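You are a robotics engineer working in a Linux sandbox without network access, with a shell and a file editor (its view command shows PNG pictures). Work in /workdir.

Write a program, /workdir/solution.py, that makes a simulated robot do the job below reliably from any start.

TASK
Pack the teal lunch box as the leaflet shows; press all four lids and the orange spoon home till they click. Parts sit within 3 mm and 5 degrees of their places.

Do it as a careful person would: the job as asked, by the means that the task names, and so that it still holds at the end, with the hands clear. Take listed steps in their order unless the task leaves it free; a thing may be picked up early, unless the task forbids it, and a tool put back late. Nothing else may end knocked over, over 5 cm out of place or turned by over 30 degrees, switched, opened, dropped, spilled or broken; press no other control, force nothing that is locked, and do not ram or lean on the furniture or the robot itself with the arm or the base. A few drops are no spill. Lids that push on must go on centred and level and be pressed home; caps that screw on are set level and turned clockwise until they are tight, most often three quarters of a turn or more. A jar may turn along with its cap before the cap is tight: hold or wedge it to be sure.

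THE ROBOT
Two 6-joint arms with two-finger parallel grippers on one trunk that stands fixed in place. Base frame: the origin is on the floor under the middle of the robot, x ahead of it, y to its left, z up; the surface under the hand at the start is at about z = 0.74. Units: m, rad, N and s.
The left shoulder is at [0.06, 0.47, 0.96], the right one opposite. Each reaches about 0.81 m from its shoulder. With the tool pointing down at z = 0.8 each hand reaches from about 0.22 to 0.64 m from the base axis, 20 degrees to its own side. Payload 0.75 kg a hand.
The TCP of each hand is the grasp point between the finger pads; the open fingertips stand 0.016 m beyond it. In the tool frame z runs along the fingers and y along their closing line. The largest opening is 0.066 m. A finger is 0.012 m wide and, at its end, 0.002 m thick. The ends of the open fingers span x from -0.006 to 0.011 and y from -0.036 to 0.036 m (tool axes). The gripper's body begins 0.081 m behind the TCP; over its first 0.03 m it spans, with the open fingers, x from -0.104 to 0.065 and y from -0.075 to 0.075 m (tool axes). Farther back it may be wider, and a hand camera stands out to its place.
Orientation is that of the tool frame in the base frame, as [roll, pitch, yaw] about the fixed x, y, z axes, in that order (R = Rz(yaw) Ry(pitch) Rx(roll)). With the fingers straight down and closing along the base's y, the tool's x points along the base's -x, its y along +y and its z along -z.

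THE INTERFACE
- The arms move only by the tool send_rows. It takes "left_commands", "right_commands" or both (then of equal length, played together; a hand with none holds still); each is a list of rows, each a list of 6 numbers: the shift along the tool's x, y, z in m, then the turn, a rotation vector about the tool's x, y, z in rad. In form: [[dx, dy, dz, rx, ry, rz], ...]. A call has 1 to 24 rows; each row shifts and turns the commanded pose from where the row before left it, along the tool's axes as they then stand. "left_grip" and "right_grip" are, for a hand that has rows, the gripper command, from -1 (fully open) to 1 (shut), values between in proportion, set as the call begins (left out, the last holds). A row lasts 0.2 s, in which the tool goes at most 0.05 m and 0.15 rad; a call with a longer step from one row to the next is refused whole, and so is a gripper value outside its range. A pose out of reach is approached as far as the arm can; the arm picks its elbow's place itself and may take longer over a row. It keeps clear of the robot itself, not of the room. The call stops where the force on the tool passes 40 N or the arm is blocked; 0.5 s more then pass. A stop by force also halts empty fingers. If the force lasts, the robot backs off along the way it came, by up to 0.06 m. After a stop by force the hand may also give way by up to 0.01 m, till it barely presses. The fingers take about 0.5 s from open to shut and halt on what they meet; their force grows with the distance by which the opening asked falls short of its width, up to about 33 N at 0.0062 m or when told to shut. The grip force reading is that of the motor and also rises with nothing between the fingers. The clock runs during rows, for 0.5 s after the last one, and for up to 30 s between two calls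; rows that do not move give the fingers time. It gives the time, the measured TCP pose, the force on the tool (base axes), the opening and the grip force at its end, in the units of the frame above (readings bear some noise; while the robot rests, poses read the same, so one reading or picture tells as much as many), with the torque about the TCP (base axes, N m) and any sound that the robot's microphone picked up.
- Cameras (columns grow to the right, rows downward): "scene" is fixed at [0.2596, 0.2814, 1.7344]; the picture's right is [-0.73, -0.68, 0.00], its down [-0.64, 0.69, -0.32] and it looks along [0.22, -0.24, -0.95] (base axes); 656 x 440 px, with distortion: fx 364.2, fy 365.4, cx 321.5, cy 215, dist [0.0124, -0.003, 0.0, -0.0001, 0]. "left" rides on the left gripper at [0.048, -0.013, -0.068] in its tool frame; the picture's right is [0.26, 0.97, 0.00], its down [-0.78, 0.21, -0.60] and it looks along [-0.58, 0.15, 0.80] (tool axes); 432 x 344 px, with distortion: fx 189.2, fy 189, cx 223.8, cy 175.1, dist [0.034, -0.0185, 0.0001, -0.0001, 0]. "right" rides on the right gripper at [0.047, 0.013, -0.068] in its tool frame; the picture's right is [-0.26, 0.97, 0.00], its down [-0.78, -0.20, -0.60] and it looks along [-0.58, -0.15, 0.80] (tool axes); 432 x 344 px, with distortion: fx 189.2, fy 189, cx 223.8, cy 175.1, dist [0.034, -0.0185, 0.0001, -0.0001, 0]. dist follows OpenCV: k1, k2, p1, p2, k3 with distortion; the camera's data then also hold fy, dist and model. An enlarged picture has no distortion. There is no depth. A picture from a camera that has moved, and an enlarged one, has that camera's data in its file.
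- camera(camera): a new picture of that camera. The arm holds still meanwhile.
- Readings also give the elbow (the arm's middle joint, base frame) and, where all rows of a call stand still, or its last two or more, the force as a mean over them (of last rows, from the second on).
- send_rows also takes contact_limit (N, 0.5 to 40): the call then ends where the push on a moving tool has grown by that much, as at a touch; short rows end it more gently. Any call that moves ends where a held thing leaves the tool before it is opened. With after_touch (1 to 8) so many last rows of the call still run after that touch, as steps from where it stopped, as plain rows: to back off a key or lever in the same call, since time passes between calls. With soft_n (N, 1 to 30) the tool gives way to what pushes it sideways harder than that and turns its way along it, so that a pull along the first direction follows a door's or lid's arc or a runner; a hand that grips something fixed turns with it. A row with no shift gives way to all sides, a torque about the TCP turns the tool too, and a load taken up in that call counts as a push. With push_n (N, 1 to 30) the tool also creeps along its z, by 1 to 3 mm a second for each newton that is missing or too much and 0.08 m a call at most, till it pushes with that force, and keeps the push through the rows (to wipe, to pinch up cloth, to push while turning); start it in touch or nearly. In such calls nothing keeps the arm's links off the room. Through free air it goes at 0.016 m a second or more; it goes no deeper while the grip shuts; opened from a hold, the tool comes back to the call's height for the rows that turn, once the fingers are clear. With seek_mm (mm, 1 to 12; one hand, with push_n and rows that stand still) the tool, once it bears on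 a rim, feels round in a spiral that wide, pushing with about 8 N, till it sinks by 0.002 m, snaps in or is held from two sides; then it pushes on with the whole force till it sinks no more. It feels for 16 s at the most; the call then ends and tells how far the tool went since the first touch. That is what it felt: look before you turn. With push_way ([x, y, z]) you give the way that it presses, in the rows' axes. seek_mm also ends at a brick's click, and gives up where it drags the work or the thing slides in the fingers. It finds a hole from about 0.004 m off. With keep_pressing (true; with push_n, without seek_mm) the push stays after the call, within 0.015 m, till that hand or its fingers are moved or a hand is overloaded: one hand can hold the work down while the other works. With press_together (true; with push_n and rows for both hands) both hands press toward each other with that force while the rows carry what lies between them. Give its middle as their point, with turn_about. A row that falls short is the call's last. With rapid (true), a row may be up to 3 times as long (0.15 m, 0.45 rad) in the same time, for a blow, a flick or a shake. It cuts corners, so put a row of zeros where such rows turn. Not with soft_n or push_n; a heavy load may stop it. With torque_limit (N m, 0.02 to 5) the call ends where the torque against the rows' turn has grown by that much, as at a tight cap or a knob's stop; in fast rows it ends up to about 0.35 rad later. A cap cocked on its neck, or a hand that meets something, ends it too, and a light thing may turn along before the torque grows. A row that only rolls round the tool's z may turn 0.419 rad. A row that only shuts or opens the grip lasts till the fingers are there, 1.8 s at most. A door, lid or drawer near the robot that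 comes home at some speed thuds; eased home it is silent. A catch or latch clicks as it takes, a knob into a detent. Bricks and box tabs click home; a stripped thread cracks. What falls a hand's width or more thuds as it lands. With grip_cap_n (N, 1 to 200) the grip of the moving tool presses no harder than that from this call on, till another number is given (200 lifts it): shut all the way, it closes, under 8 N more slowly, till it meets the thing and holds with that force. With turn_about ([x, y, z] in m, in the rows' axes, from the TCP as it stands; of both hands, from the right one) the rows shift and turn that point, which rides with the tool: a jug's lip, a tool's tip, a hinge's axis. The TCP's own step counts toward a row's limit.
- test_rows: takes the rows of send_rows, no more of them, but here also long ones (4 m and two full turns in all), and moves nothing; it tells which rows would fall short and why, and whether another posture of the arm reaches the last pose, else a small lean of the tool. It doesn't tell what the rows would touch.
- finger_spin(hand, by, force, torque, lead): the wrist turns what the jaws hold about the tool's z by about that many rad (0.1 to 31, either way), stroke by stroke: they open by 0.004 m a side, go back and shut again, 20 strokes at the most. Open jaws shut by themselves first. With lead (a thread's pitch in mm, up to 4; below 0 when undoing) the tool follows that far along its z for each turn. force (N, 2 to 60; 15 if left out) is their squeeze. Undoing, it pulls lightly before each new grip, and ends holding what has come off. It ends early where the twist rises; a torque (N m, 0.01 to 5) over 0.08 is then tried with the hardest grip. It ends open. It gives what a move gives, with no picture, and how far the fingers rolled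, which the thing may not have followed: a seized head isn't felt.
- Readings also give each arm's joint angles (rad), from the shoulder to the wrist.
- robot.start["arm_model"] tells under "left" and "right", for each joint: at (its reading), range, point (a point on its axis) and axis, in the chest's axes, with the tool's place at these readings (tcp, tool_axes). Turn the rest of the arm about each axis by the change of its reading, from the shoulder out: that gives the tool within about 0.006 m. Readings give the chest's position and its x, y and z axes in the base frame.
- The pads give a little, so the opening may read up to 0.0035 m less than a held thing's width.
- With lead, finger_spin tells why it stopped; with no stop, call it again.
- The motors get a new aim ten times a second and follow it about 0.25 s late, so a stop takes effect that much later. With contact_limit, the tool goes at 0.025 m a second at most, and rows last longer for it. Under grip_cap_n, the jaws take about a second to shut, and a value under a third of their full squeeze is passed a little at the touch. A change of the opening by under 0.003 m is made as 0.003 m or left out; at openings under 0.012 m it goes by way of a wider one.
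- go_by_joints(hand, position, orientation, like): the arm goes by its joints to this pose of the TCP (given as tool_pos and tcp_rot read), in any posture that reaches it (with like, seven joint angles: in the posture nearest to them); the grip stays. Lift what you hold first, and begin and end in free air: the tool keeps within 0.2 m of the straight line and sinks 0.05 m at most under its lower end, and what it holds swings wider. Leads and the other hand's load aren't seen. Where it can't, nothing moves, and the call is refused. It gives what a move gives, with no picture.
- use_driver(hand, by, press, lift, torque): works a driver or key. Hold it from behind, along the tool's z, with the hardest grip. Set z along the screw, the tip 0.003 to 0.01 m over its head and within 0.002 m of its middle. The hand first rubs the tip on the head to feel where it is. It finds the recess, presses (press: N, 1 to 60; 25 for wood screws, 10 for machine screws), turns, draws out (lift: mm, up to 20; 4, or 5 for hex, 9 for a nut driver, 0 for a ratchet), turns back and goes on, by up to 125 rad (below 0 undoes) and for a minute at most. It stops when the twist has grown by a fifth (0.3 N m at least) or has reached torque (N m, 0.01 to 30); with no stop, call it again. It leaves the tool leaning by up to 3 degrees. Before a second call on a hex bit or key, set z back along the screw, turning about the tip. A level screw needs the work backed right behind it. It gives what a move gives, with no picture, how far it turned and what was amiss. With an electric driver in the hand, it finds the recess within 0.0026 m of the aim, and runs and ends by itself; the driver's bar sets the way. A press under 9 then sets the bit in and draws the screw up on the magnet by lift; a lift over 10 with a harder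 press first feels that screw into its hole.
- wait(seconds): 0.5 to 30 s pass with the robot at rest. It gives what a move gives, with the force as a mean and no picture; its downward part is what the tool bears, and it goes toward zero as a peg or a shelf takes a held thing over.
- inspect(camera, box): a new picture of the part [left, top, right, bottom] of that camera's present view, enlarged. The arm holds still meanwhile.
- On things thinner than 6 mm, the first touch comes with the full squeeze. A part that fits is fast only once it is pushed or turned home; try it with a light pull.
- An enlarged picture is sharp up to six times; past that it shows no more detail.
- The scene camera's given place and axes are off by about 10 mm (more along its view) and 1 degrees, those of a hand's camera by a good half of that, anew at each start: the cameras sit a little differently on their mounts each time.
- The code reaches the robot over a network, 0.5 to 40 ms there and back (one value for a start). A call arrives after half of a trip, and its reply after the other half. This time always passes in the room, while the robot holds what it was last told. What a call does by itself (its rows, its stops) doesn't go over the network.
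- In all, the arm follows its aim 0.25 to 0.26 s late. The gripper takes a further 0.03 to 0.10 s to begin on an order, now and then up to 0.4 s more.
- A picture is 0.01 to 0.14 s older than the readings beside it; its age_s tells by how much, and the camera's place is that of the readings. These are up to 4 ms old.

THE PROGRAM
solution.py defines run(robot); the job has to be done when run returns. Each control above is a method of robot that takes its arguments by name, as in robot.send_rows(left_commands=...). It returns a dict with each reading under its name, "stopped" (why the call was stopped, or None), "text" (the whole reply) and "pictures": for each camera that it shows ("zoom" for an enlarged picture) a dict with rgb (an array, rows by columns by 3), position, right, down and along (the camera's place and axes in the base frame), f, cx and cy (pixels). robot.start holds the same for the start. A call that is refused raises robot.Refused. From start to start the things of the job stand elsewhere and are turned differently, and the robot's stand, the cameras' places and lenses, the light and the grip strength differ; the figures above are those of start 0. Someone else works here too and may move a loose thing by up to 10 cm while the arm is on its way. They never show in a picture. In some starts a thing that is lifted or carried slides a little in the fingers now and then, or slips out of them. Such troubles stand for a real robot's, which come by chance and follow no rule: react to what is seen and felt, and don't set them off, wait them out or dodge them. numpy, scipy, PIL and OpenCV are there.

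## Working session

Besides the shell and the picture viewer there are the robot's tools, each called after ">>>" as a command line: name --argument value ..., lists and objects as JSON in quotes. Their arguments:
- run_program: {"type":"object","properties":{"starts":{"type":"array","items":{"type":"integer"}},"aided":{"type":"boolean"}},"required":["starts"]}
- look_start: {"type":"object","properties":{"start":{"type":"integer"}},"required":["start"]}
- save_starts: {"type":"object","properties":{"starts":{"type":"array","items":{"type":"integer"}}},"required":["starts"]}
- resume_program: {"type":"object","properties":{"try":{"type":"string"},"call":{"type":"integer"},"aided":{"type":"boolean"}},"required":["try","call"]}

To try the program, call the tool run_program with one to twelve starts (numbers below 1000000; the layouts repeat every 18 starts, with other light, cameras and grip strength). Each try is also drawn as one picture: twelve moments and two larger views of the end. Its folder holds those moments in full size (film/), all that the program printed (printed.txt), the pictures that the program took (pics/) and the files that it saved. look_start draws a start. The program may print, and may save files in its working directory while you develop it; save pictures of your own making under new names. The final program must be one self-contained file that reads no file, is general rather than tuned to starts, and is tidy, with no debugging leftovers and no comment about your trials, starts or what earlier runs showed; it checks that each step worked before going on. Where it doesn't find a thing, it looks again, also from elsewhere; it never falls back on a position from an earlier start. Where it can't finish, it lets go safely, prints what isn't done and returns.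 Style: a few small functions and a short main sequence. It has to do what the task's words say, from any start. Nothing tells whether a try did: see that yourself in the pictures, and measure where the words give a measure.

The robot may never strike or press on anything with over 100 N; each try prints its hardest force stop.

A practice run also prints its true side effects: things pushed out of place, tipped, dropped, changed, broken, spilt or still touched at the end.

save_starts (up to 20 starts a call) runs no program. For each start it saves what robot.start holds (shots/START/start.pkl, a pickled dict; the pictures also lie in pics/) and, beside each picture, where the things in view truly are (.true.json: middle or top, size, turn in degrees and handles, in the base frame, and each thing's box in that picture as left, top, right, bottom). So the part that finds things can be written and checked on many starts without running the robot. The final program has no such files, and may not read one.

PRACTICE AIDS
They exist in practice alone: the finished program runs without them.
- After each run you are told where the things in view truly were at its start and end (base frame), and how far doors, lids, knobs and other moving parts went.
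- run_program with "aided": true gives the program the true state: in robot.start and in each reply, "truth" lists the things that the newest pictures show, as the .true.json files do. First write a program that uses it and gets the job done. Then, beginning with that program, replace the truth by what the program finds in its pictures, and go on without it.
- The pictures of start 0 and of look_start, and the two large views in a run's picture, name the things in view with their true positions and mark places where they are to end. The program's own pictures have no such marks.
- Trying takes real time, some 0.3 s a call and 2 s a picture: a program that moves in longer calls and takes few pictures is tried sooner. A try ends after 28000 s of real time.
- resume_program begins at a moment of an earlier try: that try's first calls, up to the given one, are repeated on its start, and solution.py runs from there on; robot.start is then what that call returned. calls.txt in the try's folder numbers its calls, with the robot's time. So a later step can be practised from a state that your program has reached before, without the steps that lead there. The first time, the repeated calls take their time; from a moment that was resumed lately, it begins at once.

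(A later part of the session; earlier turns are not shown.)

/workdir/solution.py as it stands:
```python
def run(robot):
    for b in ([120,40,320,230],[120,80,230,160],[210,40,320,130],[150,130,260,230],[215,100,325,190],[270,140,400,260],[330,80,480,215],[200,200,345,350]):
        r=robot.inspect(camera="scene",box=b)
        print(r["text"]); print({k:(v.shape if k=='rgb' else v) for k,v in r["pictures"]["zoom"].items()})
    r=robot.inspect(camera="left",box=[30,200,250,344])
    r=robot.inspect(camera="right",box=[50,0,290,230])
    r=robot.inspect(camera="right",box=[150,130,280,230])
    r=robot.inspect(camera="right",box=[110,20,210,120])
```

View /workdir/pics/all1.png

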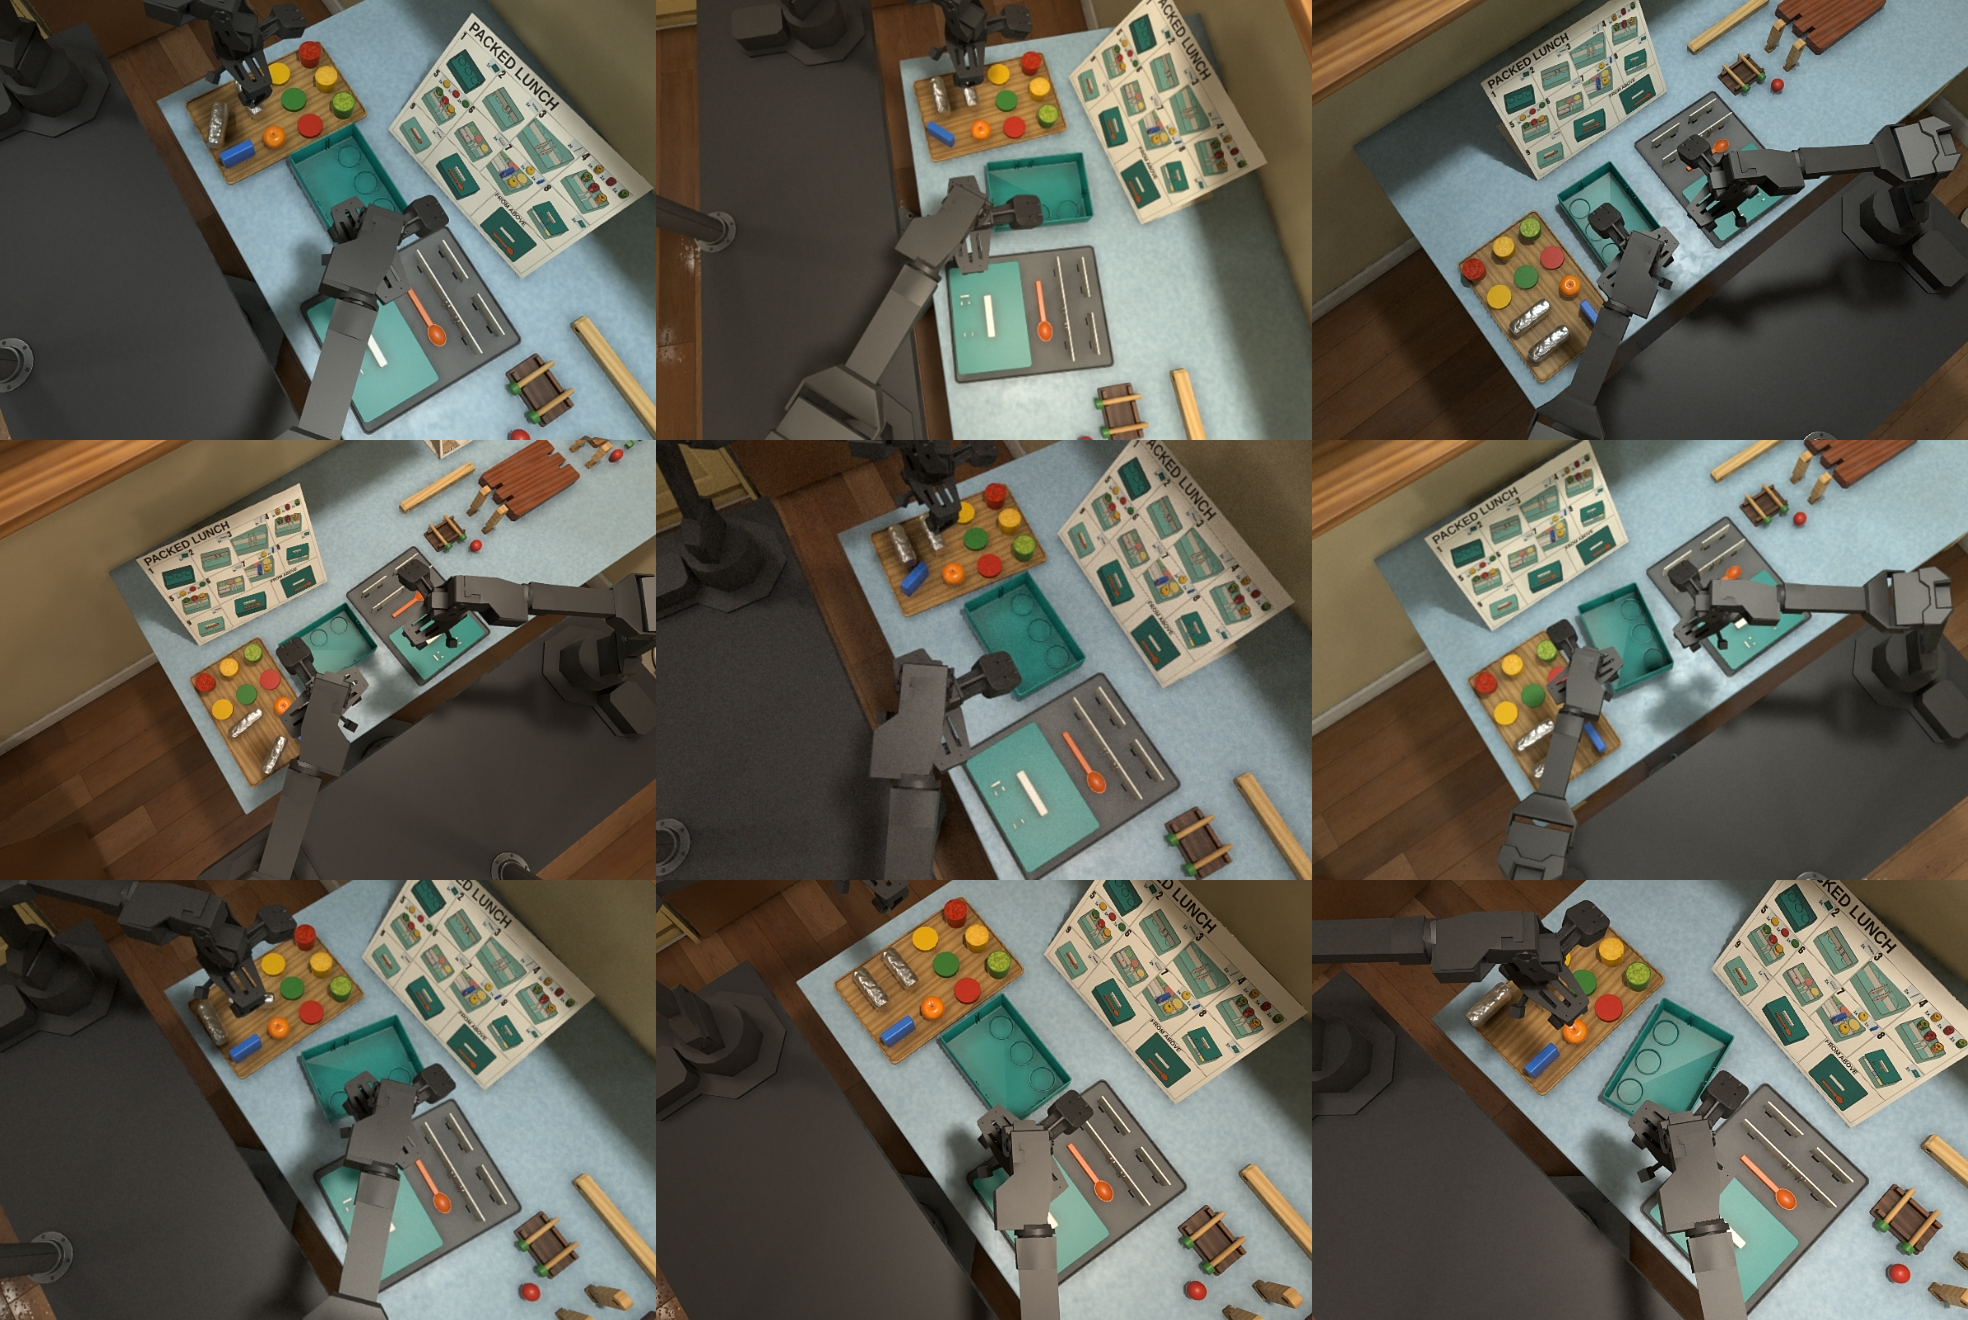

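```bash
cd /workdir; python3 -c "
import json,pickle
for i in range(18):
    T={}
    for c in ('scene','left','right'):
        for t in json.load(open(f'shots/{i}/pics/000_{c}.true.json'))['things']:
            T[(t['name'],tuple(t['centre']))]=t
    s=pickle.load(open(f'shots/{i}/start.pkl','rb')); P=s['pictures']
    print(i,len(T),'L',s['left_tool_pos'],'R',s['right_tool_pos'],'sh',s['arm_model']['left']['point'][1],s['chest position'],'cam',P['scene']['position'],P['scene']['f'],P['left']['f'],P['right']['f'],[t['foot_top_z'] for k,t in T.items() if 'teal' in k[0]])
    print('   ','; '.join(f\"{k[0].replace(' ','')[:7]} {t['centre'][0]*1000:.0f},{t['centre'][1]*1000:.0f},{t['yaw']:.0f}\" for k,t in sorted(T.items()) if any(w in k[0] for w in ('teal','long','lunch','ice','burr','salsa','spoon'))))
"
```

```text
0 16 L [0.3301, 0.1254, 0.9941] R [0.3658, -0.2013, 0.9829] sh [0.06, 0.47, 0.0] [0.0, 0.0001, 0.9599] cam [0.2596 0.2814 1.7344] 364.2 189.2 189.2 [[0.74, 0.798]]
    blueice 319,178,125; foilbur 340,288,-88; foilbur 415,291,-88; longdiv 525,-283,-85; lunchbo 362,-295,-85; oranges 481,-286,-85; redsals 558,326,115; teallun 475,-5,-90
1 16 L [0.3155, 0.1616, 1.0359] R [0.2749, -0.0896, 1.0529] sh [0.06, 0.47, 0.0] [0.0, 0.0001, 0.9598] cam [ 0.259  -0.2587  1.7545] 497.4 189.2 189.2 [[0.74, 0.798]]
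    blueice 322,190,0; foilbur 331,303,-90; foilbur 406,304,-90; longdiv 503,-289,-87; lunchbo 340,-298,-87; oranges 459,-291,-87; redsals 564,325,89; teallun 480,-1,-92
2 16 L [0.3676, 0.1981, 1.0257] R [0.3445, -0.0732, 0.9782] sh [0.06, 0.47, 0.0] [-0.0, -0.0, 0.96] cam [ 0.2177 -0.1279  1.7796] 525.8 189.2 189.2 [[0.74, 0.798]]
    blueice 315,242,0; foilbur 325,355,-90; foilbur 400,355,-90; longdiv 509,-248,-93; lunchbo 346,-240,-93; oranges 472,-203,-98; redsals 570,386,0; teallun 473,42,-84
3 16 L [0.3975, 0.3287, 0.9923] R [0.3473, -0.0579, 1.006] sh [0.06, 0.47, 0.0] [0.0003, -0.0001, 0.96] cam [ 0.1999 -0.1168  1.7436] 533.5 189.2 189.2 [[0.74, 0.798]]
    blueice 360,320,-150; foilbur 380,448,-91; foilbur 455,447,-91; longdiv 571,-142,-87; lunchbo 408,-150,-87; oranges 527,-144,-87; redsals 626,476,-1; teallun 532,136,-93
4 16 L [0.3856, 0.3807, 1.0435] R [0.3459, -0.0609, 0.9584] sh [0.06, 0.47, 0.0] [0.0002, 0.0001, 0.96] cam [ 0.2127 -0.091   1.7633] 483.7 189.2 189.2 [[0.74, 0.798]]
    blueice 315,342,0; foilbur 325,455,-90; foilbur 400,455,-90; longdiv 498,-137,-89; lunchbo 335,-141,-89; oranges 454,-139,-89; redsals 588,488,21; teallun 501,148,-34
5 16 L [0.3291, 0.1308, 1.052] R [0.3321, -0.1178, 1.0108] sh [0.06, 0.47, 0.0] [0.0001, 0.0002, 0.96] cam [0.2956 0.1024 1.789 ] 386.1 189.2 189.2 [[0.74, 0.798]]
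    blueice 384,194,118; foilbur 388,301,-74; foilbur 450,305,-90; longdiv 560,-289,-86; lunchbo 397,-299,-86; oranges 516,-292,-86; redsals 620,336,0; teallun 522,10,-91
6 16 L [0.3289, 0.1299, 0.9825] R [0.3785, -0.1756, 0.994] sh [0.06, 0.47, 0.0] [-0.0001, 0.0, 0.96] cam [0.0792 0.3165 2.0915] 562.7 189.2 189.2 [[0.74, 0.798]]
    blueice 315,192,0; foilbur 302,302,-114; foilbur 400,305,-90; longdiv 520,-290,-94; lunchbo 358,-278,-94; oranges 476,-287,-94; redsals 570,336,0; teallun 475,-5,-90
7 16 L [0.3357, 0.1112, 1.0418] R [0.3777, -0.1777, 0.9923] sh [0.06, 0.47, 0.0] [0.0001, -0.0, 0.96] cam [ 0.2696 -0.3398  1.7258] 476.9 189.2 189.2 [[0.74, 0.798]]
    blueice 308,171,-32; foilbur 319,277,-85; foilbur 394,283,-85; longdiv 524,-283,-87; lunchbo 361,-291,-87; oranges 480,-285,-87; redsals 561,328,5; teallun 470,-15,19
8 16 L [0.3969, 0.2296, 1.005] R [0.347, -0.0561, 0.9573] sh [0.06, 0.47, 0.0] [0.0002, -0.0, 0.9599] cam [ 0.3159 -0.0349  1.7916] 512.8 189.2 189.2 [[0.74, 0.798]]
    blueice 357,287,0; foilbur 352,363,-135; foilbur 439,416,98; longdiv 551,-193,-92; lunchbo 388,-187,-92; oranges 507,-191,-92; redsals 611,432,0; teallun 531,94,-101
9 16 L [0.3735, 0.1862, 0.9857] R [0.3752, -0.1822, 0.9823] sh [0.06, 0.47, 0.0] [0.0001, -0.0001, 0.9599] cam [ 0.2262 -0.3066  1.7511] 503.0 189.2 189.2 [[0.74, 0.798]]
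    blueice 322,188,-1; foilbur 316,274,-126; foilbur 409,300,-91; longdiv 520,-293,-92; lunchbo 357,-288,-92; oranges 476,-292,-92; redsals 579,327,-1; teallun 483,3,-92
10 16 L [0.3744, 0.1854, 1.0167] R [0.3249, -0.1385, 1.0125] sh [0.06, 0.47, 0.0] [-0.0002, 0.0, 0.9602] cam [ 0.3256 -0.2893  1.7488] 436.4 189.2 189.2 [[0.74, 0.798]]
    blueice 303,173,-43; foilbur 316,277,-86; foilbur 391,283,-86; longdiv 507,-282,-94; lunchbo 345,-272,-94; oranges 463,-280,-94; redsals 558,327,4; teallun 506,-13,177
11 16 L [0.271, 0.1027, 1.067] R [0.2716, -0.0974, 1.0764] sh [0.06, 0.47, 0.0] [-0.0001, 0.0001, 0.9601] cam [0.093  0.2566 2.1026] 574.3 189.2 189.2 [[0.74, 0.798]]
    blueice 315,192,0; foilbur 325,305,-90; foilbur 400,305,-90; longdiv 504,-286,-92; lunchbo 341,-280,-92; oranges 460,-284,-92; redsals 569,345,122; teallun 475,15,-3
12 16 L [0.3132, 0.1657, 1.0858] R [0.335, -0.111, 1.0257] sh [0.06, 0.47, 0.0] [-0.0001, -0.0, 0.9597] cam [0.2586 0.205  1.7801] 370.0 189.2 189.2 [[0.74, 0.798]]
    blueice 321,236,0; foilbur 312,321,120; foilbur 424,341,-83; longdiv 502,-233,-87; lunchbo 339,-243,-87; oranges 458,-236,-87; redsals 577,378,0; teallun 475,45,-90
13 16 L [0.4364, 0.2802, 1.0059] R [0.2817, -0.0649, 1.0634] sh [0.06, 0.47, 0.0] [-0.0001, -0.0001, 0.96] cam [ 0.2856 -0.2289  1.743 ] 506.5 189.2 189.2 [[0.74, 0.798]]
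    blueice 388,309,-154; foilbur 396,402,-92; foilbur 471,399,-92; longdiv 562,-190,-86; lunchbo 400,-200,-86; oranges 518,-193,-86; redsals 642,422,-2; teallun 534,87,-87
14 16 L [0.3887, 0.1509, 0.9589] R [0.3362, -0.1069, 1.0149] sh [0.06, 0.47, 0.0] [0.0002, -0.0, 0.96] cam [0.1246 0.1924 2.1075] 570.8 189.2 189.2 [[0.74, 0.798]]
    blueice 326,192,0; foilbur 336,305,-90; foilbur 411,305,-90; longdiv 519,-284,-89; lunchbo 356,-288,-89; oranges 475,-285,-89; redsals 581,336,0; teallun 486,-3,170
15 16 L [0.3242, 0.143, 1.0523] R [0.3835, -0.1631, 0.9842] sh [0.06, 0.47, 0.0] [0.0, 0.0001, 0.9598] cam [ 0.233  -0.2503  1.7732] 486.2 189.2 189.2 [[0.74, 0.798]]
    blueice 307,170,2; foilbur 279,266,85; foilbur 381,265,145; longdiv 511,-294,-96; lunchbo 349,-277,-96; oranges 467,-290,-96; redsals 570,328,169; teallun 492,-14,169
16 16 L [0.4201, 0.422, 1.0591] R [0.3491, -0.0359, 0.9566] sh [0.06, 0.47, 0.0] [-0.0, -0.0002, 0.9601] cam [ 0.261  -0.0649  1.7637] 514.1 189.2 189.2 [[0.74, 0.798]]
    blueice 339,327,1; foilbur 347,440,-89; foilbur 422,441,-89; longdiv 522,-129,-91; lunchbo 359,-125,-91; oranges 478,-128,-91; redsals 591,475,1; teallun 475,145,-90
17 16 L [0.3653, 0.2035, 1.0266] R [0.34, -0.0929, 0.9843] sh [0.06, 0.47, 0.0] [0.0001, -0.0001, 0.9599] cam [ 0.2418 -0.1116  1.7744] 540.7 189.2 189.2 [[0.74, 0.798]]
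    blueice 322,228,-1; foilbur 329,390,-179; foilbur 419,350,-100; longdiv 501,-239,-91; lunchbo 338,-235,-91; oranges 457,-238,-91; redsals 578,370,-1; teallun 480,41,14
```

>>> look_start --start 4

```text
time: 0.0
left_tool_pos: [0.3856, 0.3807, 1.0435]
left_tcp_rot: [3.136, -0.021, 3.14]
left_force: [-0.1, 0.6, -0.6]
left_moment: [0.04, -0.03, 0.01]
left_grip_width: 0.066
left_grip_force: 0.1
left_joint angles: [0.267, -0.056, 0.0, 1.693, 0.0, 1.527, 0.265]
left_elbow: [0.1012, 0.4589, 1.263]
right_tool_pos: [0.3459, -0.0609, 0.9584]
right_tcp_rot: [-3.124, -0.014, -3.135]
right_force: [-0.1, 0.3, -0.3]
right_moment: [0.02, -0.01, 0.03]
right_grip_width: 0.066
right_grip_force: 0.0
right_joint angles: [0.96, 0.538, 0.0, 1.131, 0.002, 1.496, 0.951]
right_elbow: [0.177, -0.3022, 1.187]
chest position: [0.0002, 0.0001, 0.96]
chest axes: [[1.0, 0.0, 0.0], [0.0, 1.0, 0.0], [0.0, 0.0, 1.0]]
pictures: runs/003_start4/pics/000_scene.png, runs/003_start4/pics/000_right.png, runs/003_start4/pics/000_left.png
```

View /workdir/runs/002_start0/film.png

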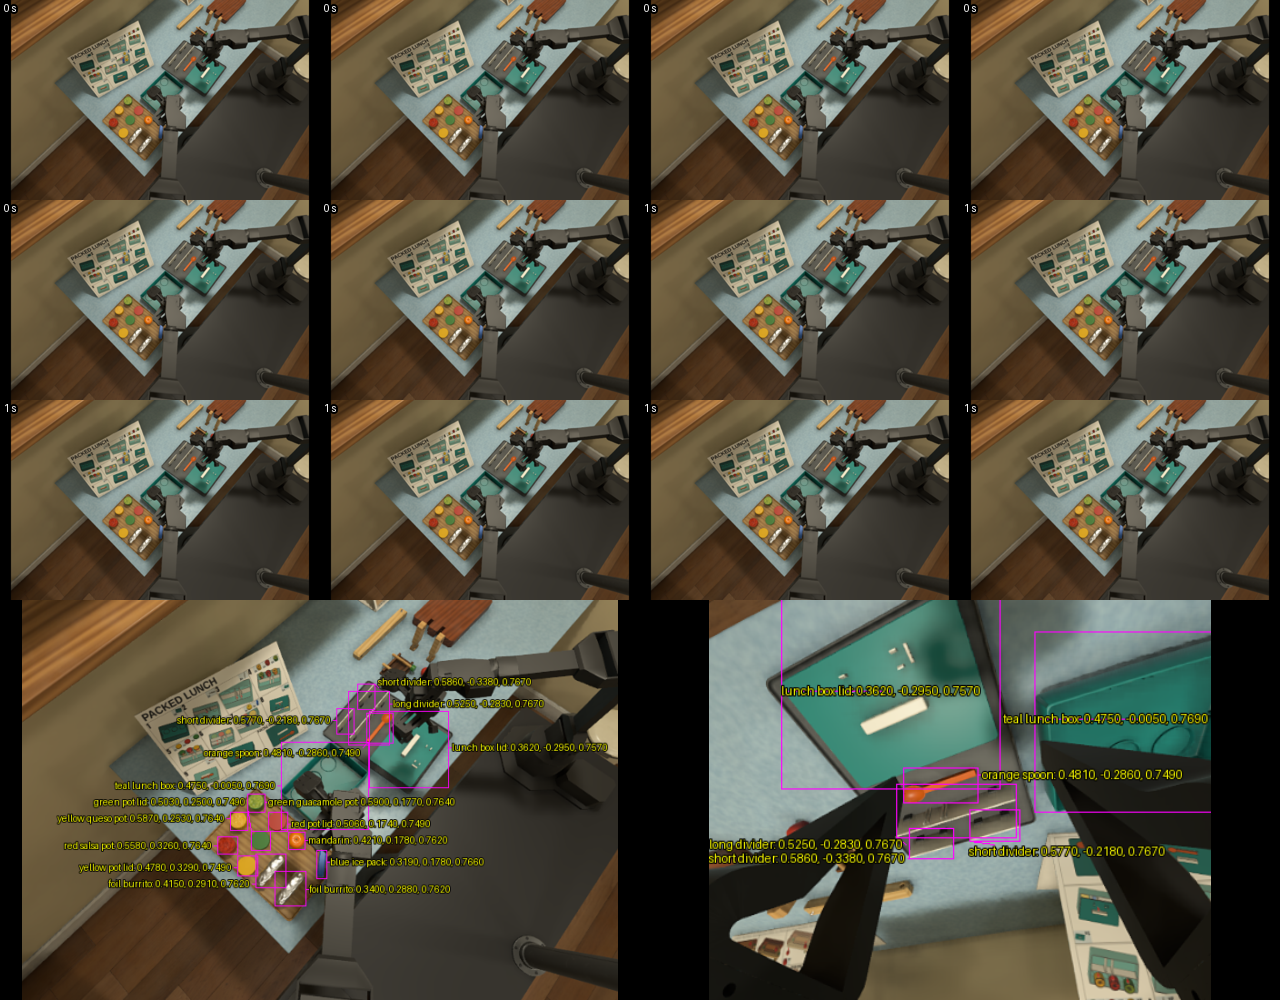

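```bash
mkdir -p /workdir/src /workdir/dev; cd /workdir; cat > dev/explib.py <<'E'
import pickle, time
import numpy as np
from scipy.spatial.transform import Rotation as Rot
np.set_printoptions(precision=4, suppress=True, linewidth=200)

def T_of(p, R):
    T = np.eye(4); T[:3, :3] = R; T[:3, 3] = p; return T
def rv(v): return Rot.from_rotvec(v).as_matrix()
def lg(R): return Rot.from_matrix(R).as_rotvec()
DOWN = np.diag([-1., 1., -1.])
def down(yaw=0, lean=0, side=0):
    return rv([0, 0, np.radians(yaw)]) @ DOWN @ rv([0, np.radians(lean), 0]) @ rv([np.radians(side), 0, 0])

class Rec:
    def __init__(s, robot):
        s.r = robot; s.log = []; s.last = robot.start
        s.cmd = {h: s.pose(h) for h in ('left', 'right')}
        s.log.append(('start', {}, s.strip(robot.start), {h: s.cmd[h].copy() for h in s.cmd}))
    def strip(s, r):
        return dict(r)
    def pose(s, h):
        return T_of(s.last[h + '_tool_pos'], Rot.from_euler('xyz', s.last[h + '_tcp_rot']).as_matrix())
    def q(s, h): return np.array(s.last[h + '_joint angles'])
    def call(s, name, tag=None, **kw):
        r = getattr(s.r, name)(**kw)
        if 'left_tool_pos' in r or 'right_tool_pos' in r: s.last = {**s.last, **r}
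        s.log.append((name, dict(kw, tag=tag), s.strip(r), {h: s.cmd[h].copy() for h in s.cmd}))
        return r
    def go(s, h, T, step=0.03, turn=0.1, pad=0, tag=None, **kw):
        A = s.cmd[h]; d = T[:3, 3] - A[:3, 3]; w = lg(A[:3, :3].T @ T[:3, :3])
        n = int(max(1, np.ceil(np.linalg.norm(d) / step), np.ceil(np.linalg.norm(w) / turn)))
        rows = [[*((A[:3, :3] @ rv(w * i / n)).T @ d / n), *(w / n)] for i in range(n)] + [[0] * 6] * pad
        rows = [[float(x) for x in r] for r in rows]
        s.cmd[h] = T.copy()
        for i in range(0, len(rows), 24):
            r = s.call('send_rows', tag=tag, **{h + '_commands': rows[i:i + 24]}, **kw)
            if r['stopped']: print('STOP', r['stopped']); break
        return r
    def err(s, h):
        M = s.pose(h); C = s.cmd[h]
        return np.round(np.r_[(M[:3, 3] - C[:3, 3]) * 1000, np.degrees(lg(M[:3, :3] @ C[:3, :3].T))], 2)
    def save(s, name='log.pkl'):
        pickle.dump(s.log, open(name, 'wb'))
E
cat > dev/e1.py <<'E'
def run(robot):
    import os
    print(os.getcwd(), os.listdir('.'), os.path.exists('/workdir/dev'))
    R = Rec(robot); h='right'
    t=time.time()
    r=R.go(h, T_of([0.40,-0.10,0.92], down(0)))
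    print(time.time()-t, r['text'], list(r.keys()), list(r['pictures'].keys()))
    print(R.err(h))
    for i in range(2):
        r=R.go(h, R.cmd[h]); print('still', R.err(h), R.q(h), r['time'])
    for ax in range(3):
        for sg in (1,-1):
            for i in range(8):
                T=R.cmd[h].copy(); T[ax,3]+=sg*0.002
                r=R.go(h,T); print(ax,sg,R.pose(h)[:3,3],R.err(h),R.q(h),r[h+'_force'])
    print(time.time()-t)
    r=R.call('test_rows', right_commands=[[-0.1,0.2,0.1,0,0,0]]); print(r)
    r=R.call('wait', seconds=2); print(r['text'], R.err(h))
    r=R.call('camera', camera='right'); print(r['text'], list(r.keys()))
    R.save()
E
cat dev/explib.py dev/e1.py > solution.py
```

```text
(no output)
```

>>> run_program --starts '[0]' --aided true

```text
start 0: the program ran to its end; ended at 41 s after 54 calls; force stops 0; side effects: none; picture: runs/004_start0/film.png
truly, at the start (base frame, m): teal lunch box middle [0.475, -0.005, 0.769], turned -90.0 degrees; long divider middle [0.525, -0.283, 0.767], turned -85.0 degrees; short divider middle [0.577, -0.218, 0.767], turned -85.0 degrees; short divider middle [0.586, -0.338, 0.767], turned -85.0 degrees; green guacamole pot middle [0.59, 0.177, 0.764], turned 2.0 degrees; red salsa pot middle [0.558, 0.326, 0.764], turned 115.0 degrees; yellow queso pot middle [0.587, 0.253, 0.764], turned 2.0 degrees; foil burrito middle [0.415, 0.291, 0.762], turned -88.0 degrees; foil burrito middle [0.34, 0.288, 0.762], turned -88.0 degrees; blue ice pack middle [0.319, 0.178, 0.766], turned 125.0 degrees; mandarin middle [0.421, 0.178, 0.762], turned 2.0 degrees; green pot lid middle [0.503, 0.25, 0.749], turned 2.0 degrees; red pot lid middle [0.506, 0.174, 0.749], turned 2.0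 degrees; yellow pot lid middle [0.478, 0.329, 0.749], turned -84.0 degrees; lunch box lid middle [0.362, -0.295, 0.757], turned -85.0 degrees; orange spoon middle [0.481, -0.286, 0.749], turned -85.0 degrees
truly, at the end (base frame, m): teal lunch box middle [0.475, -0.005, 0.769], turned -90.0 degrees; long divider middle [0.525, -0.283, 0.767], turned -85.0 degrees; short divider middle [0.577, -0.218, 0.767], turned -85.0 degrees; short divider middle [0.586, -0.338, 0.767], turned -85.0 degrees; green guacamole pot middle [0.59, 0.177, 0.764], turned 2.0 degrees; red salsa pot middle [0.558, 0.326, 0.764], turned 115.0 degrees; yellow queso pot middle [0.587, 0.253, 0.764], turned 2.0 degrees; foil burrito middle [0.415, 0.291, 0.762], turned -88.0 degrees; foil burrito middle [0.34, 0.288, 0.762], turned -88.0 degrees; blue ice pack middle [0.319, 0.178, 0.766], turned 125.0 degrees; mandarin middle [0.421, 0.178, 0.762], turned 2.0 degrees; green pot lid middle [0.503, 0.25, 0.749], turned 2.0 degrees; red pot lid middle [0.506, 0.174, 0.749], turned 2.0 degrees; yellow pot lid middle [0.478, 0.329, 0.749], turned -84.0 degrees; lunch box lid middle [0.362, -0.295, 0.757], turned -85.0 degrees; orange spoon middle [0.481, -0.286, 0.749], turned -85.0 degrees
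lt': 0, 'foot_top_z': [0.744, 0.784]}, {'name': 'red salsa pot', 'centre': [0.558, 0.326, 0.764], 'size': [0.05, 0.05, 0.04], 'yaw': 115.0, 'tilt': 0, 'foot_top_z': [0.744, 0.784]}, {'name': 'yellow queso pot', 'centre': [0.587, 0.253, 0.764], 'size': [0.05, 0.05, 0.04], 'yaw': 2.0, 'tilt': 0, 'foot_top_z': [0.744, 0.784]}, {'name': 'foil burrito', 'centre': [0.415, 0.291, 0.762], 'size': [0.104, 0.036, 0.036], 'yaw': -88.0, 'tilt': 0, 'foot_top_z': [0.744, 0.78]}, {'name': 'foil burrito', 'centre': [0.34, 0.288, 0.762], 'size': [0.104, 0.036, 0.036], 'yaw': -88.0, 'tilt': 0, 'foot_top_z': [0.744, 0.78]}, {'name': 'blue ice pack', 'centre': [0.319, 0.178, 0.766], 'size': [0.072, 0.02, 0.045], 'yaw': 125.0, 'tilt': 0, 'foot_top_z': [0.744, 0.789]}, {'name': 'mandarin', 'centre': [0.421, 0.178, 0.762], 'size': [0.05, 0.05, 0.037], 'yaw': 2.0, 'tilt': 0, 'foot_top_z': [0.744, 0.781]}, {'name': 'green pot lid', 'centre': [0.503, 0.25, 0.749], 'size': [0.057, 0.057, 0.011], 'yaw': 2.0, 'tilt': 0, 'foot_top_z': [0.744, 0.755]}, {'name': 'red pot lid', 'centre': [0.506, 0.174, 0.749], 'size': [0.057, 0.057, 0.011], 'yaw': 2.0, 'tilt': 0, 'foot_top_z': [0.744, 0.755]}, {'name': 'yellow pot lid', 'centre': [0.478, 0.329, 0.749], 'size': [0.057, 0.057, 0.011], 'yaw': -84.0, 'tilt': 0, 'foot_top_z': [0.744, 0.755]}, {'name': 'lunch box lid', 'centre': [0.362, -0.295, 0.757], 'size': [0.232, 0.162, 0.027], 'yaw': -85.0, 'tilt': 0, 'foot_top_z': [0.744, 0.771]}, {'name': 'orange spoon', 'centre': [0.481, -0.286, 0.749], 'size': [0.133, 0.032, 0.011], 'yaw': -85.0, 'tilt': 0, 'foot_top_z': [0.744, 0.755]}], 'pictures': {}}
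time: 41.0
left_tool_pos: [0.3302, 0.1252, 0.9939]
left_tcp_rot: [3.124, -0.013, 3.138]
left_force: [-0.1, 0.0, -0.1]
left_mean force: [-0.03, -0.14, -0.03]
left_moment: [0.01, 0.01, 0.03]
left_grip_width: 0.0659
left_grip_force: 0.1
left_joint angles: [0.906, 0.295, 0.0, 1.396, 0.0, 1.471, 0.902]
left_elbow: [0.1489, 0.356, 1.2301]
right_tool_pos: [0.3993, -0.0979, 0.9187]
right_tcp_rot: [-3.135, -0.004, -3.14]
right_force: [1.8, 2.4, 0.8]
right_mean force: [1.94, 2.3, 0.43]
right_moment: [-0.02, 0.01, -0.02]
right_grip_width: 0.0659
right_grip_force: 0.0
right_joint angles: [0.833, 0.569, 0.0, 1.21, -0.002, 1.37, 0.829]
right_elbow: [0.2031, -0.313, 1.181]
chest position: [0.0, 0.0001, 0.9599]
chest axes: [[1.0, 0.0, 0.0], [0.0, 1.0, 0.0], [0.0, 0.0, 1.0]] [-0.7   2.1  -1.3  -0.38  0.23  0.09]
taken ['stopped', 'text', 'taken', 'truth', 'pictures']
```

```bash
cd /workdir; d=$(ls -d runs/* | tail -1); echo $d; cat $d/printed.txt; ls $d $d/pics | head -30
```

```text
runs/004_start0
/workdir/runs/004_start0 ['.link', 'solution.py', 'printed.txt', 'pics'] True
0.939507246017456 time: 1.5
left_tool_pos: [0.3304, 0.1252, 0.994]
left_tcp_rot: [3.124, -0.013, 3.138]
left_force: [1.2, -0.5, 0.2]
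left_moment: [0.03, -0.01, -0.01]
left_grip_width: 0.0659
left_grip_force: 0.0
left_joint angles: [0.906, 0.297, 0.0, 1.395, 0.0, 1.473, 0.902]
left_elbow: [0.1489, 0.356, 1.2301]
right_tool_pos: [0.3983, -0.1011, 0.9205]
right_tcp_rot: [-3.135, -0.005, -3.14]
right_force: [-3.2, -2.4, -1.3]
right_moment: [0.01, -0.01, 0.06]
right_grip_width: 0.0659
right_grip_force: 0.1
right_joint angles: [0.829, 0.557, 0.0, 1.225, 0.0, 1.368, 0.827]
right_elbow: [0.201, -0.316, 1.183]
right joints allow a turn about the tool's z of: [2.094, -3.84]
chest position: [0.0, 0.0001, 0.9599]
chest axes: [[1.0, 0.0, 0.0], [0.0, 1.0, 0.0], [0.0, 0.0, 1.0]] ['stopped', 'text', 'time', 'left_tool_pos', 'left_tcp_rot', 'left_force', 'left_moment', 'left_grip_width', 'left_grip_force', 'left_joint angles', 'left_elbow', 'right_tool_pos', 'right_tcp_rot', 'right_force', 'right_moment', 'right_grip_width', 'right_grip_force', 'right_joint angles', 'right_elbow', "right joints allow a turn about the tool's z of", 'chest position', 'chest axes', 'truth', 'pictures'] []
[-1.7  -1.1   0.5  -0.38  0.29  0.09]
still [-1.1  -0.5   0.8  -0.38  0.29 -0.02] [0.829 0.559 0.    1.222 0.    1.37  0.827] 2.3
still [-1.1  -0.4   0.6  -0.38  0.29 -0.02] [0.829 0.559 0.    1.222 0.    1.37  0.827] 3.0
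0 1 [ 0.4    -0.099   0.9211] [-2.    1.    1.1  -0.38  0.17  0.09] [0.829 0.565 0.    1.208 0.    1.375 0.827] [-2.9, -3.6, -1.8]
0 1 [ 0.4006 -0.0987  0.9205] [-3.4   1.3   0.5  -0.38  0.29 -0.02] [0.829 0.569 0.    1.204 0.    1.377 0.827] [-2.7, -3.0, -0.6]
0 1 [ 0.4017 -0.0973  0.9207] [-4.3   2.7   0.7  -0.38  0.29  0.09] [0.829 0.576 0.    1.192 0.    1.384 0.826] [-3.9, -3.2, -1.1]
0 1 [ 0.4033 -0.0983  0.9204] [-4.7   1.7   0.4  -0.38  0.29  0.21] [0.826 0.578 0.    1.19  0.    1.384 0.822] [-2.5, -3.3, -0.1]
0 1 [ 0.4057 -0.0988  0.9202] [-4.3   1.2   0.2  -0.38  0.29  0.21] [0.822 0.583 0.    1.182 0.    1.386 0.819] [-4.1, -3.4, -1.2]
0 1 [ 0.4075 -0.0989  0.9207] [-4.5   1.1   0.7  -0.38  0.29  0.21] [0.819 0.586 0.    1.173 0.    1.391 0.815] [-3.6, -3.7, -0.4]
0 1 [ 0.4103 -0.0992  0.9211] [-3.7   0.8   1.1  -0.38  0.29  0.21] [0.815 0.593 0.    1.161 0.    1.396 0.81 ] [-3.5, -3.1, -0.7]
0 1 [ 0.4117 -0.0993  0.9214] [-4.3   0.7   1.4  -0.38  0.29  0.21] [0.812 0.595 0.    1.155 0.    1.398 0.808] [-3.0, -3.1, -0.5]
0 -1 [ 0.412  -0.0992  0.9215] [-2.    0.8   1.5  -0.32  0.23  0.21] [0.812 0.595 0.    1.155 0.    1.398 0.808] [-0.8, -0.8, 1.3]
0 -1 [ 0.4122 -0.0989  0.9214] [ 0.2   1.1   1.4  -0.21  0.11  0.21] [0.812 0.595 0.    1.155 0.    1.396 0.808] [-0.4, 0.6, 0.2]
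0 -1 [ 0.4119 -0.0991  0.9199] [ 1.9   0.9  -0.1  -0.32  0.23  0.21] [0.812 0.595 0.    1.161 0.    1.391 0.808] [2.5, 0.8, 1.5]
0 -1 [ 0.4106 -0.1002  0.9174] [ 2.6  -0.2  -2.6  -0.49  0.29  0.09] [0.812 0.595 0.    1.169 0.    1.388 0.81 ] [2.3, 2.8, 0.1]
0 -1 [ 0.4101 -0.101   0.9153] [ 4.1  -1.   -4.7  -0.61  0.52 -0.02] [0.812 0.595 0.    1.176 0.    1.384 0.812] [2.8, 2.8, 1.0]
0 -1 [ 0.4073 -0.1016  0.9122] [ 3.3  -1.6  -7.8  -0.89  0.8  -0.08] [0.815 0.595 0.    1.19  0.    1.381 0.817] [4.1, 3.4, -0.3]
0 -1 [ 0.4048 -0.1013  0.912 ] [ 2.8  -1.3  -8.   -0.89  0.8  -0.08] [0.819 0.59  0.    1.199 0.    1.375 0.82 ] [3.7, 3.6, -0.3]
0 -1 [ 0.4033 -0.1013  0.9118] [ 3.3  -1.3  -8.2  -0.89  0.69 -0.09] [0.822 0.585 0.    1.208 0.    1.37  0.822] [4.0, 4.0, -0.1]
1 1 [ 0.4026 -0.101   0.912 ] [ 2.6  -3.   -8.   -0.89  0.69 -0.09] [0.822 0.585 0.    1.208 0.    1.37  0.824] [2.8, 2.3, 0.0]
1 1 [ 0.4013 -0.0999  0.9122] [ 1.3  -3.9  -7.8  -1.01  0.8  -0.08] [0.826 0.585 0.    1.208 0.    1.372 0.827] [-0.7, -1.5, -1.5]
1 1 [ 0.4005 -0.0984  0.9139] [ 0.5  -4.4  -6.1  -0.89  0.8  -0.08] [0.829 0.585 0.    1.201 0.    1.379 0.831] [-0.4, -1.3, -0.7]
1 1 [ 0.4012 -0.0971  0.9169] [ 1.2  -5.1  -3.1  -0.72  0.57 -0.09] [0.831 0.585 0.    1.192 0.    1.382 0.831] [-2.5, -3.1, -0.5]
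1 1 [ 0.4016 -0.0939  0.9201] [ 1.6  -3.9   0.1  -0.38  0.29 -0.09] [ 0.834  0.586  0.     1.176 -0.002  1.388  0.834] [-2.5, -3.1, -1.2]
1 1 [ 0.4017 -0.0916  0.9198] [ 1.7  -3.6  -0.2  -0.38  0.29 -0.09] [ 0.836  0.593  0.     1.166 -0.002  1.393  0.838] [-2.5, -3.7, -1.1]
1 1 [ 0.4021 -0.0893  0.9202] [ 2.1  -3.3   0.2  -0.38  0.23 -0.09] [ 0.84   0.599  0.     1.154 -0.002  1.398  0.84 ] [-2.2, -4.1, -0.1]
1 1 [ 0.4023 -0.0874  0.9203] [ 2.3  -3.4   0.3  -0.38  0.23 -0.09] [ 0.841  0.606  0.     1.141 -0.002  1.403  0.841] [-2.6, -4.0, -1.3]
1 -1 [ 0.4023 -0.0872  0.9203] [ 2.3  -1.2   0.3  -0.38  0.23 -0.09] [ 0.841  0.606  0.     1.141 -0.002  1.403  0.843] [0.3, -0.6, 0.2]
1 -1 [ 0.402  -0.0869  0.9191] [ 2.    1.1  -0.9  -0.38  0.23  0.03] [ 0.841  0.606  0.     1.147 -0.002  1.398  0.843] [2.5, 2.1, 1.1]
1 -1 [ 0.4014 -0.0881  0.9172] [ 1.4   1.9  -2.8  -0.49  0.29  0.04] [ 0.841  0.606  0.     1.154 -0.002  1.395  0.843] [2.3, 2.4, 0.5]
1 -1 [ 0.3999 -0.0896  0.9137] [-0.1   2.4  -6.3  -0.78  0.63 -0.03] [ 0.841  0.606  0.     1.164 -0.002  1.389  0.843] [2.9, 3.3, 0.6]
1 -1 [ 0.3986 -0.0912  0.9113] [-1.4   2.8  -8.7  -1.01  0.8   0.1 ] [ 0.841  0.602  0.     1.178 -0.002  1.382  0.84 ] [4.3, 3.4, -0.2]
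1 -1 [ 0.3981 -0.0929  0.9117] [-1.9   3.1  -8.3  -1.01  0.69  0.21] [ 0.84   0.595  0.     1.189 -0.002  1.379  0.836] [4.1, 4.0, 0.3]
1 -1 [ 0.3989 -0.0954  0.9113] [-1.1   2.6  -8.7  -1.01  0.69  0.21] [ 0.836  0.59   0.     1.199 -0.002  1.374  0.833] [4.2, 4.9, -1.1]
1 -1 [ 0.3987 -0.0964  0.9115] [-1.3   3.6  -8.5  -0.89  0.69  0.21] [ 0.834  0.586  0.     1.204 -0.002  1.37   0.831] [3.7, 5.0, -0.1]
2 1 [ 0.3985 -0.097   0.9122] [-1.5   3.   -9.8  -1.01  0.8   0.21] [ 0.834  0.585  0.     1.206 -0.002  1.374  0.831] [1.7, 2.4, -0.3]
2 1 [ 0.3975 -0.0981  0.9138] [ -2.5    1.9  -10.2   -1.12   0.91   0.21] [ 0.834  0.581  0.     1.206 -0.002  1.381  0.831] [1.6, 2.7, -1.0]
2 1 [ 0.397  -0.0986  0.9149] [ -3.     1.4  -11.1   -1.3    0.97   0.1 ] [ 0.834  0.579  0.     1.206 -0.002  1.384  0.831] [2.0, 1.8, -1.2]
2 1 [ 0.3962 -0.0994  0.9153] [ -3.8    0.6  -12.7   -1.53   1.2    0.22] [ 0.834  0.579  0.     1.206 -0.002  1.391  0.831] [0.2, 0.7, -1.7]
2 1 [ 0.396  -0.1     0.9172] [ -4.     0.   -12.8   -1.53   1.26   0.22] [ 0.834  0.576  0.     1.204 -0.002  1.396  0.831] [0.3, -0.5, -1.8]
2 1 [ 0.3964 -0.0995  0.9195] [ -3.6    0.5  -12.5   -1.53   1.2    0.16] [ 0.834  0.576  0.     1.196 -0.002  1.403  0.831] [-0.6, -0.9, -1.5]
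2 1 [ 0.3961 -0.1001  0.9216] [ -3.9   -0.1  -12.4   -1.58   1.31   0.22] [ 0.834  0.574  0.     1.192 -0.002  1.41   0.831] [0.0, 0.3, -2.5]
2 1 [ 0.396  -0.1002  0.9227] [ -4.    -0.2  -13.3   -1.53   1.26   0.22] [ 0.834  0.572  0.     1.192 -0.002  1.414  0.831] [-0.6, 0.3, -1.6]
2 -1 [ 0.3965 -0.1001  0.9236] [ -3.5   -0.1  -10.4   -1.53   1.2    0.22] [ 0.834  0.571  0.     1.192 -0.002  1.414  0.831] [-0.9, 0.4, -1.2]
2 -1 [ 0.3972 -0.0991  0.9237] [-2.8   0.9  -8.3  -1.18  0.91  0.22] [ 0.834  0.571  0.     1.19  -0.002  1.407  0.831] [1.9, 0.8, -0.9]
2 -1 [ 0.3981 -0.0985  0.9238] [-1.9   1.5  -6.2  -1.01  0.8   0.21] [ 0.833  0.571  0.     1.19  -0.002  1.401  0.831] [1.1, 1.6, -0.6]
2 -1 [ 0.399  -0.0974  0.9238] [-1.    2.6  -4.2  -0.72  0.51  0.21] [ 0.833  0.571  0.     1.192 -0.002  1.395  0.829] [2.3, 3.9, 0.4]
2 -1 [ 0.3988 -0.0974  0.9224] [-1.2   2.6  -3.6  -0.72  0.52  0.09] [ 0.833  0.571  0.     1.196 -0.002  1.389  0.829] [2.2, 3.5, 0.3]
2 -1 [ 0.3987 -0.098   0.9204] [-1.3   2.   -3.6  -0.61  0.4   0.09] [ 0.833  0.569  0.     1.204 -0.002  1.382  0.829] [1.4, 1.9, 0.1]
2 -1 [ 0.3992 -0.0975  0.9203] [-0.8   2.5  -1.7  -0.49  0.29  0.09] [ 0.833  0.569  0.     1.204 -0.002  1.379  0.829] [2.0, 2.2, 0.6]
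2 -1 [ 0.3993 -0.0976  0.9189] [-0.7   2.4  -1.1  -0.38  0.23  0.09] [ 0.833  0.569  0.     1.21  -0.002  1.372  0.829] [1.6, 2.6, 0.3]
48.45504808425903
{'stopped': None, 'text': 'right hand would fall short: row 1 (row 1: the arm is stretched; short by 0.145 m and 0.0 rad; no clear posture reaches the last pose from here)', 'right hand would fall short': 'row 1 (row 1: the arm is stretched; short by 0.145 m and 0.0 rad; no clear posture reaches the last pose from here)', 'truth': [{'name': 'teal lunch box', 'centre': [0.475, -0.005, 0.769], 'size': [0.228, 0.158, 0.058], 'yaw': -90.0, 'tilt': 0, 'foot_top_z': [0.74, 0.798]}, {'name': 'long divider', 'centre': [0.525, -0.283, 0.767], 'size': [0.221, 0.007, 0.046], 'yaw': -85.0, 'tilt': 0, 'foot_top_z': [0.744, 0.79]}, {'name': 'short divider', 'centre': [0.577, -0.218, 0.767], 'size': [0.086, 0.003, 0.046], 'yaw': -85.0, 'tilt': 0, 'foot_top_z': [0.744, 0.79]}, {'name': 'short divider', 'centre': [0.586, -0.338, 0.767], 'size': [0.086, 0.003, 0.046], 'yaw': -85.0, 'tilt': 0, 'foot_top_z': [0.744, 0.79]}, {'name': 'green guacamole pot', 'centre': [0.59, 0.177, 0.764], 'size': [0.05, 0.05, 0.04], 'yaw': 2.0, 'tilt': 0, 'foot_top_z': [0.744, 0.784]}, {'name': 'red salsa pot', 'centre': [0.558, 0.326, 0.764], 'size': [0.05, 0.05, 0.04], 'yaw': 115.0, 'tilt': 0, 'foot_top_z': [0.744, 0.784]}, {'name': 'yellow queso pot', 'centre': [0.587, 0.253, 0.764], 'size': [0.05, 0.05, 0.04], 'yaw': 2.0, 'tilt': 0, 'foot_top_z': [0.744, 0.784]}, {'name': 'foil burrito', 'centre': [0.415, 0.291, 0.762], 'size': [0.104, 0.036, 0.036], 'yaw': -88.0, 'tilt': 0, 'foot_top_z': [0.744, 0.78]}, {'name': 'foil burrito', 'centre': [0.34, 0.288, 0.762], 'size': [0.104, 0.036, 0.036], 'yaw': -88.0, 'tilt': 0, 'foot_top_z': [0.744, 0.78]}, {'name':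 'blue ice pack', 'centre': [0.319, 0.178, 0.766], 'size': [0.072, 0.02, 0.045], 'yaw': 125.0, 'tilt': 0, 'foot_top_z': [0.744, 0.789]}, {'name': 'mandarin', 'centre': [0.421, 0.178, 0.762], 'size': [0.05, 0.05, 0.037], 'yaw': 2.0, 'tilt': 0, 'foot_top_z': [0.744, 0.781]}, {'name': 'green pot lid', 'centre': [0.503, 0.25, 0.749], 'size': [0.057, 0.057, 0.011], 'yaw': 2.0, 'tilt': 0, 'foot_top_z': [0.744, 0.755]}, {'name': 'red pot lid', 'centre': [0.506, 0.174, 0.749], 'size': [0.057, 0.057, 0.011], 'yaw': 2.0, 'tilt': 0, 'foot_top_z': [0.744, 0.755]}, {'name': 'yellow pot lid', 'centre': [0.478, 0.329, 0.749], 'size': [0.057, 0.057, 0.011], 'yaw': -84.0, 'tilt': 0, 'foot_top_z': [0.744, 0.755]}, {'name': 'lunch box lid', 'centre': [0.362, -0.295, 0.757], 'size': [0.232, 0.162, 0.027], 'yaw': -85.0, 'tilt': 0, 'foot_top_z': [0.744, 0.771]}, {'name': 'orange spoon', 'centre': [0.481, -0.286, 0.749], 'size': [0.133, 0.032, 0.011], 'yaw': -85.0, 'tilt': 0, 'foot_top_z': [0.744, 0.755]}], 'pictures': {}}
time: 41.0
left_tool_pos: [0.3302, 0.1252, 0.9939]
left_tcp_rot: [3.124, -0.013, 3.138]
left_force: [-0.1, 0.0, -0.1]
left_mean force: [-0.03, -0.14, -0.03]
left_moment: [0.01, 0.01, 0.03]
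left_grip_width: 0.0659
left_grip_force: 0.1
left_joint angles: [0.906, 0.295, 0.0, 1.396, 0.0, 1.471, 0.902]
left_elbow: [0.1489, 0.356, 1.2301]
right_tool_pos: [0.3993, -0.0979, 0.9187]
right_tcp_rot: [-3.135, -0.004, -3.14]
right_force: [1.8, 2.4, 0.8]
right_mean force: [1.94, 2.3, 0.43]
right_moment: [-0.02, 0.01, -0.02]
right_grip_width: 0.0659
right_grip_force: 0.0
right_joint angles: [0.833, 0.569, 0.0, 1.21, -0.002, 1.37, 0.829]
right_elbow: [0.2031, -0.313, 1.181]
chest position: [0.0, 0.0001, 0.9599]
chest axes: [[1.0, 0.0, 0.0], [0.0, 1.0, 0.0], [0.0, 0.0, 1.0]] [-0.7   2.1  -1.3  -0.38  0.23  0.09]
taken ['stopped', 'text', 'taken', 'truth', 'pictures']
runs/004_start0:
calls.txt
film
film.png
log.pkl
pics
printed.txt
solution.py

runs/004_start0/pics:
000_left.json
000_left.png
000_right.json
000_right.png
000_scene.json
000_scene.png
061_right.json
061_right.png
```

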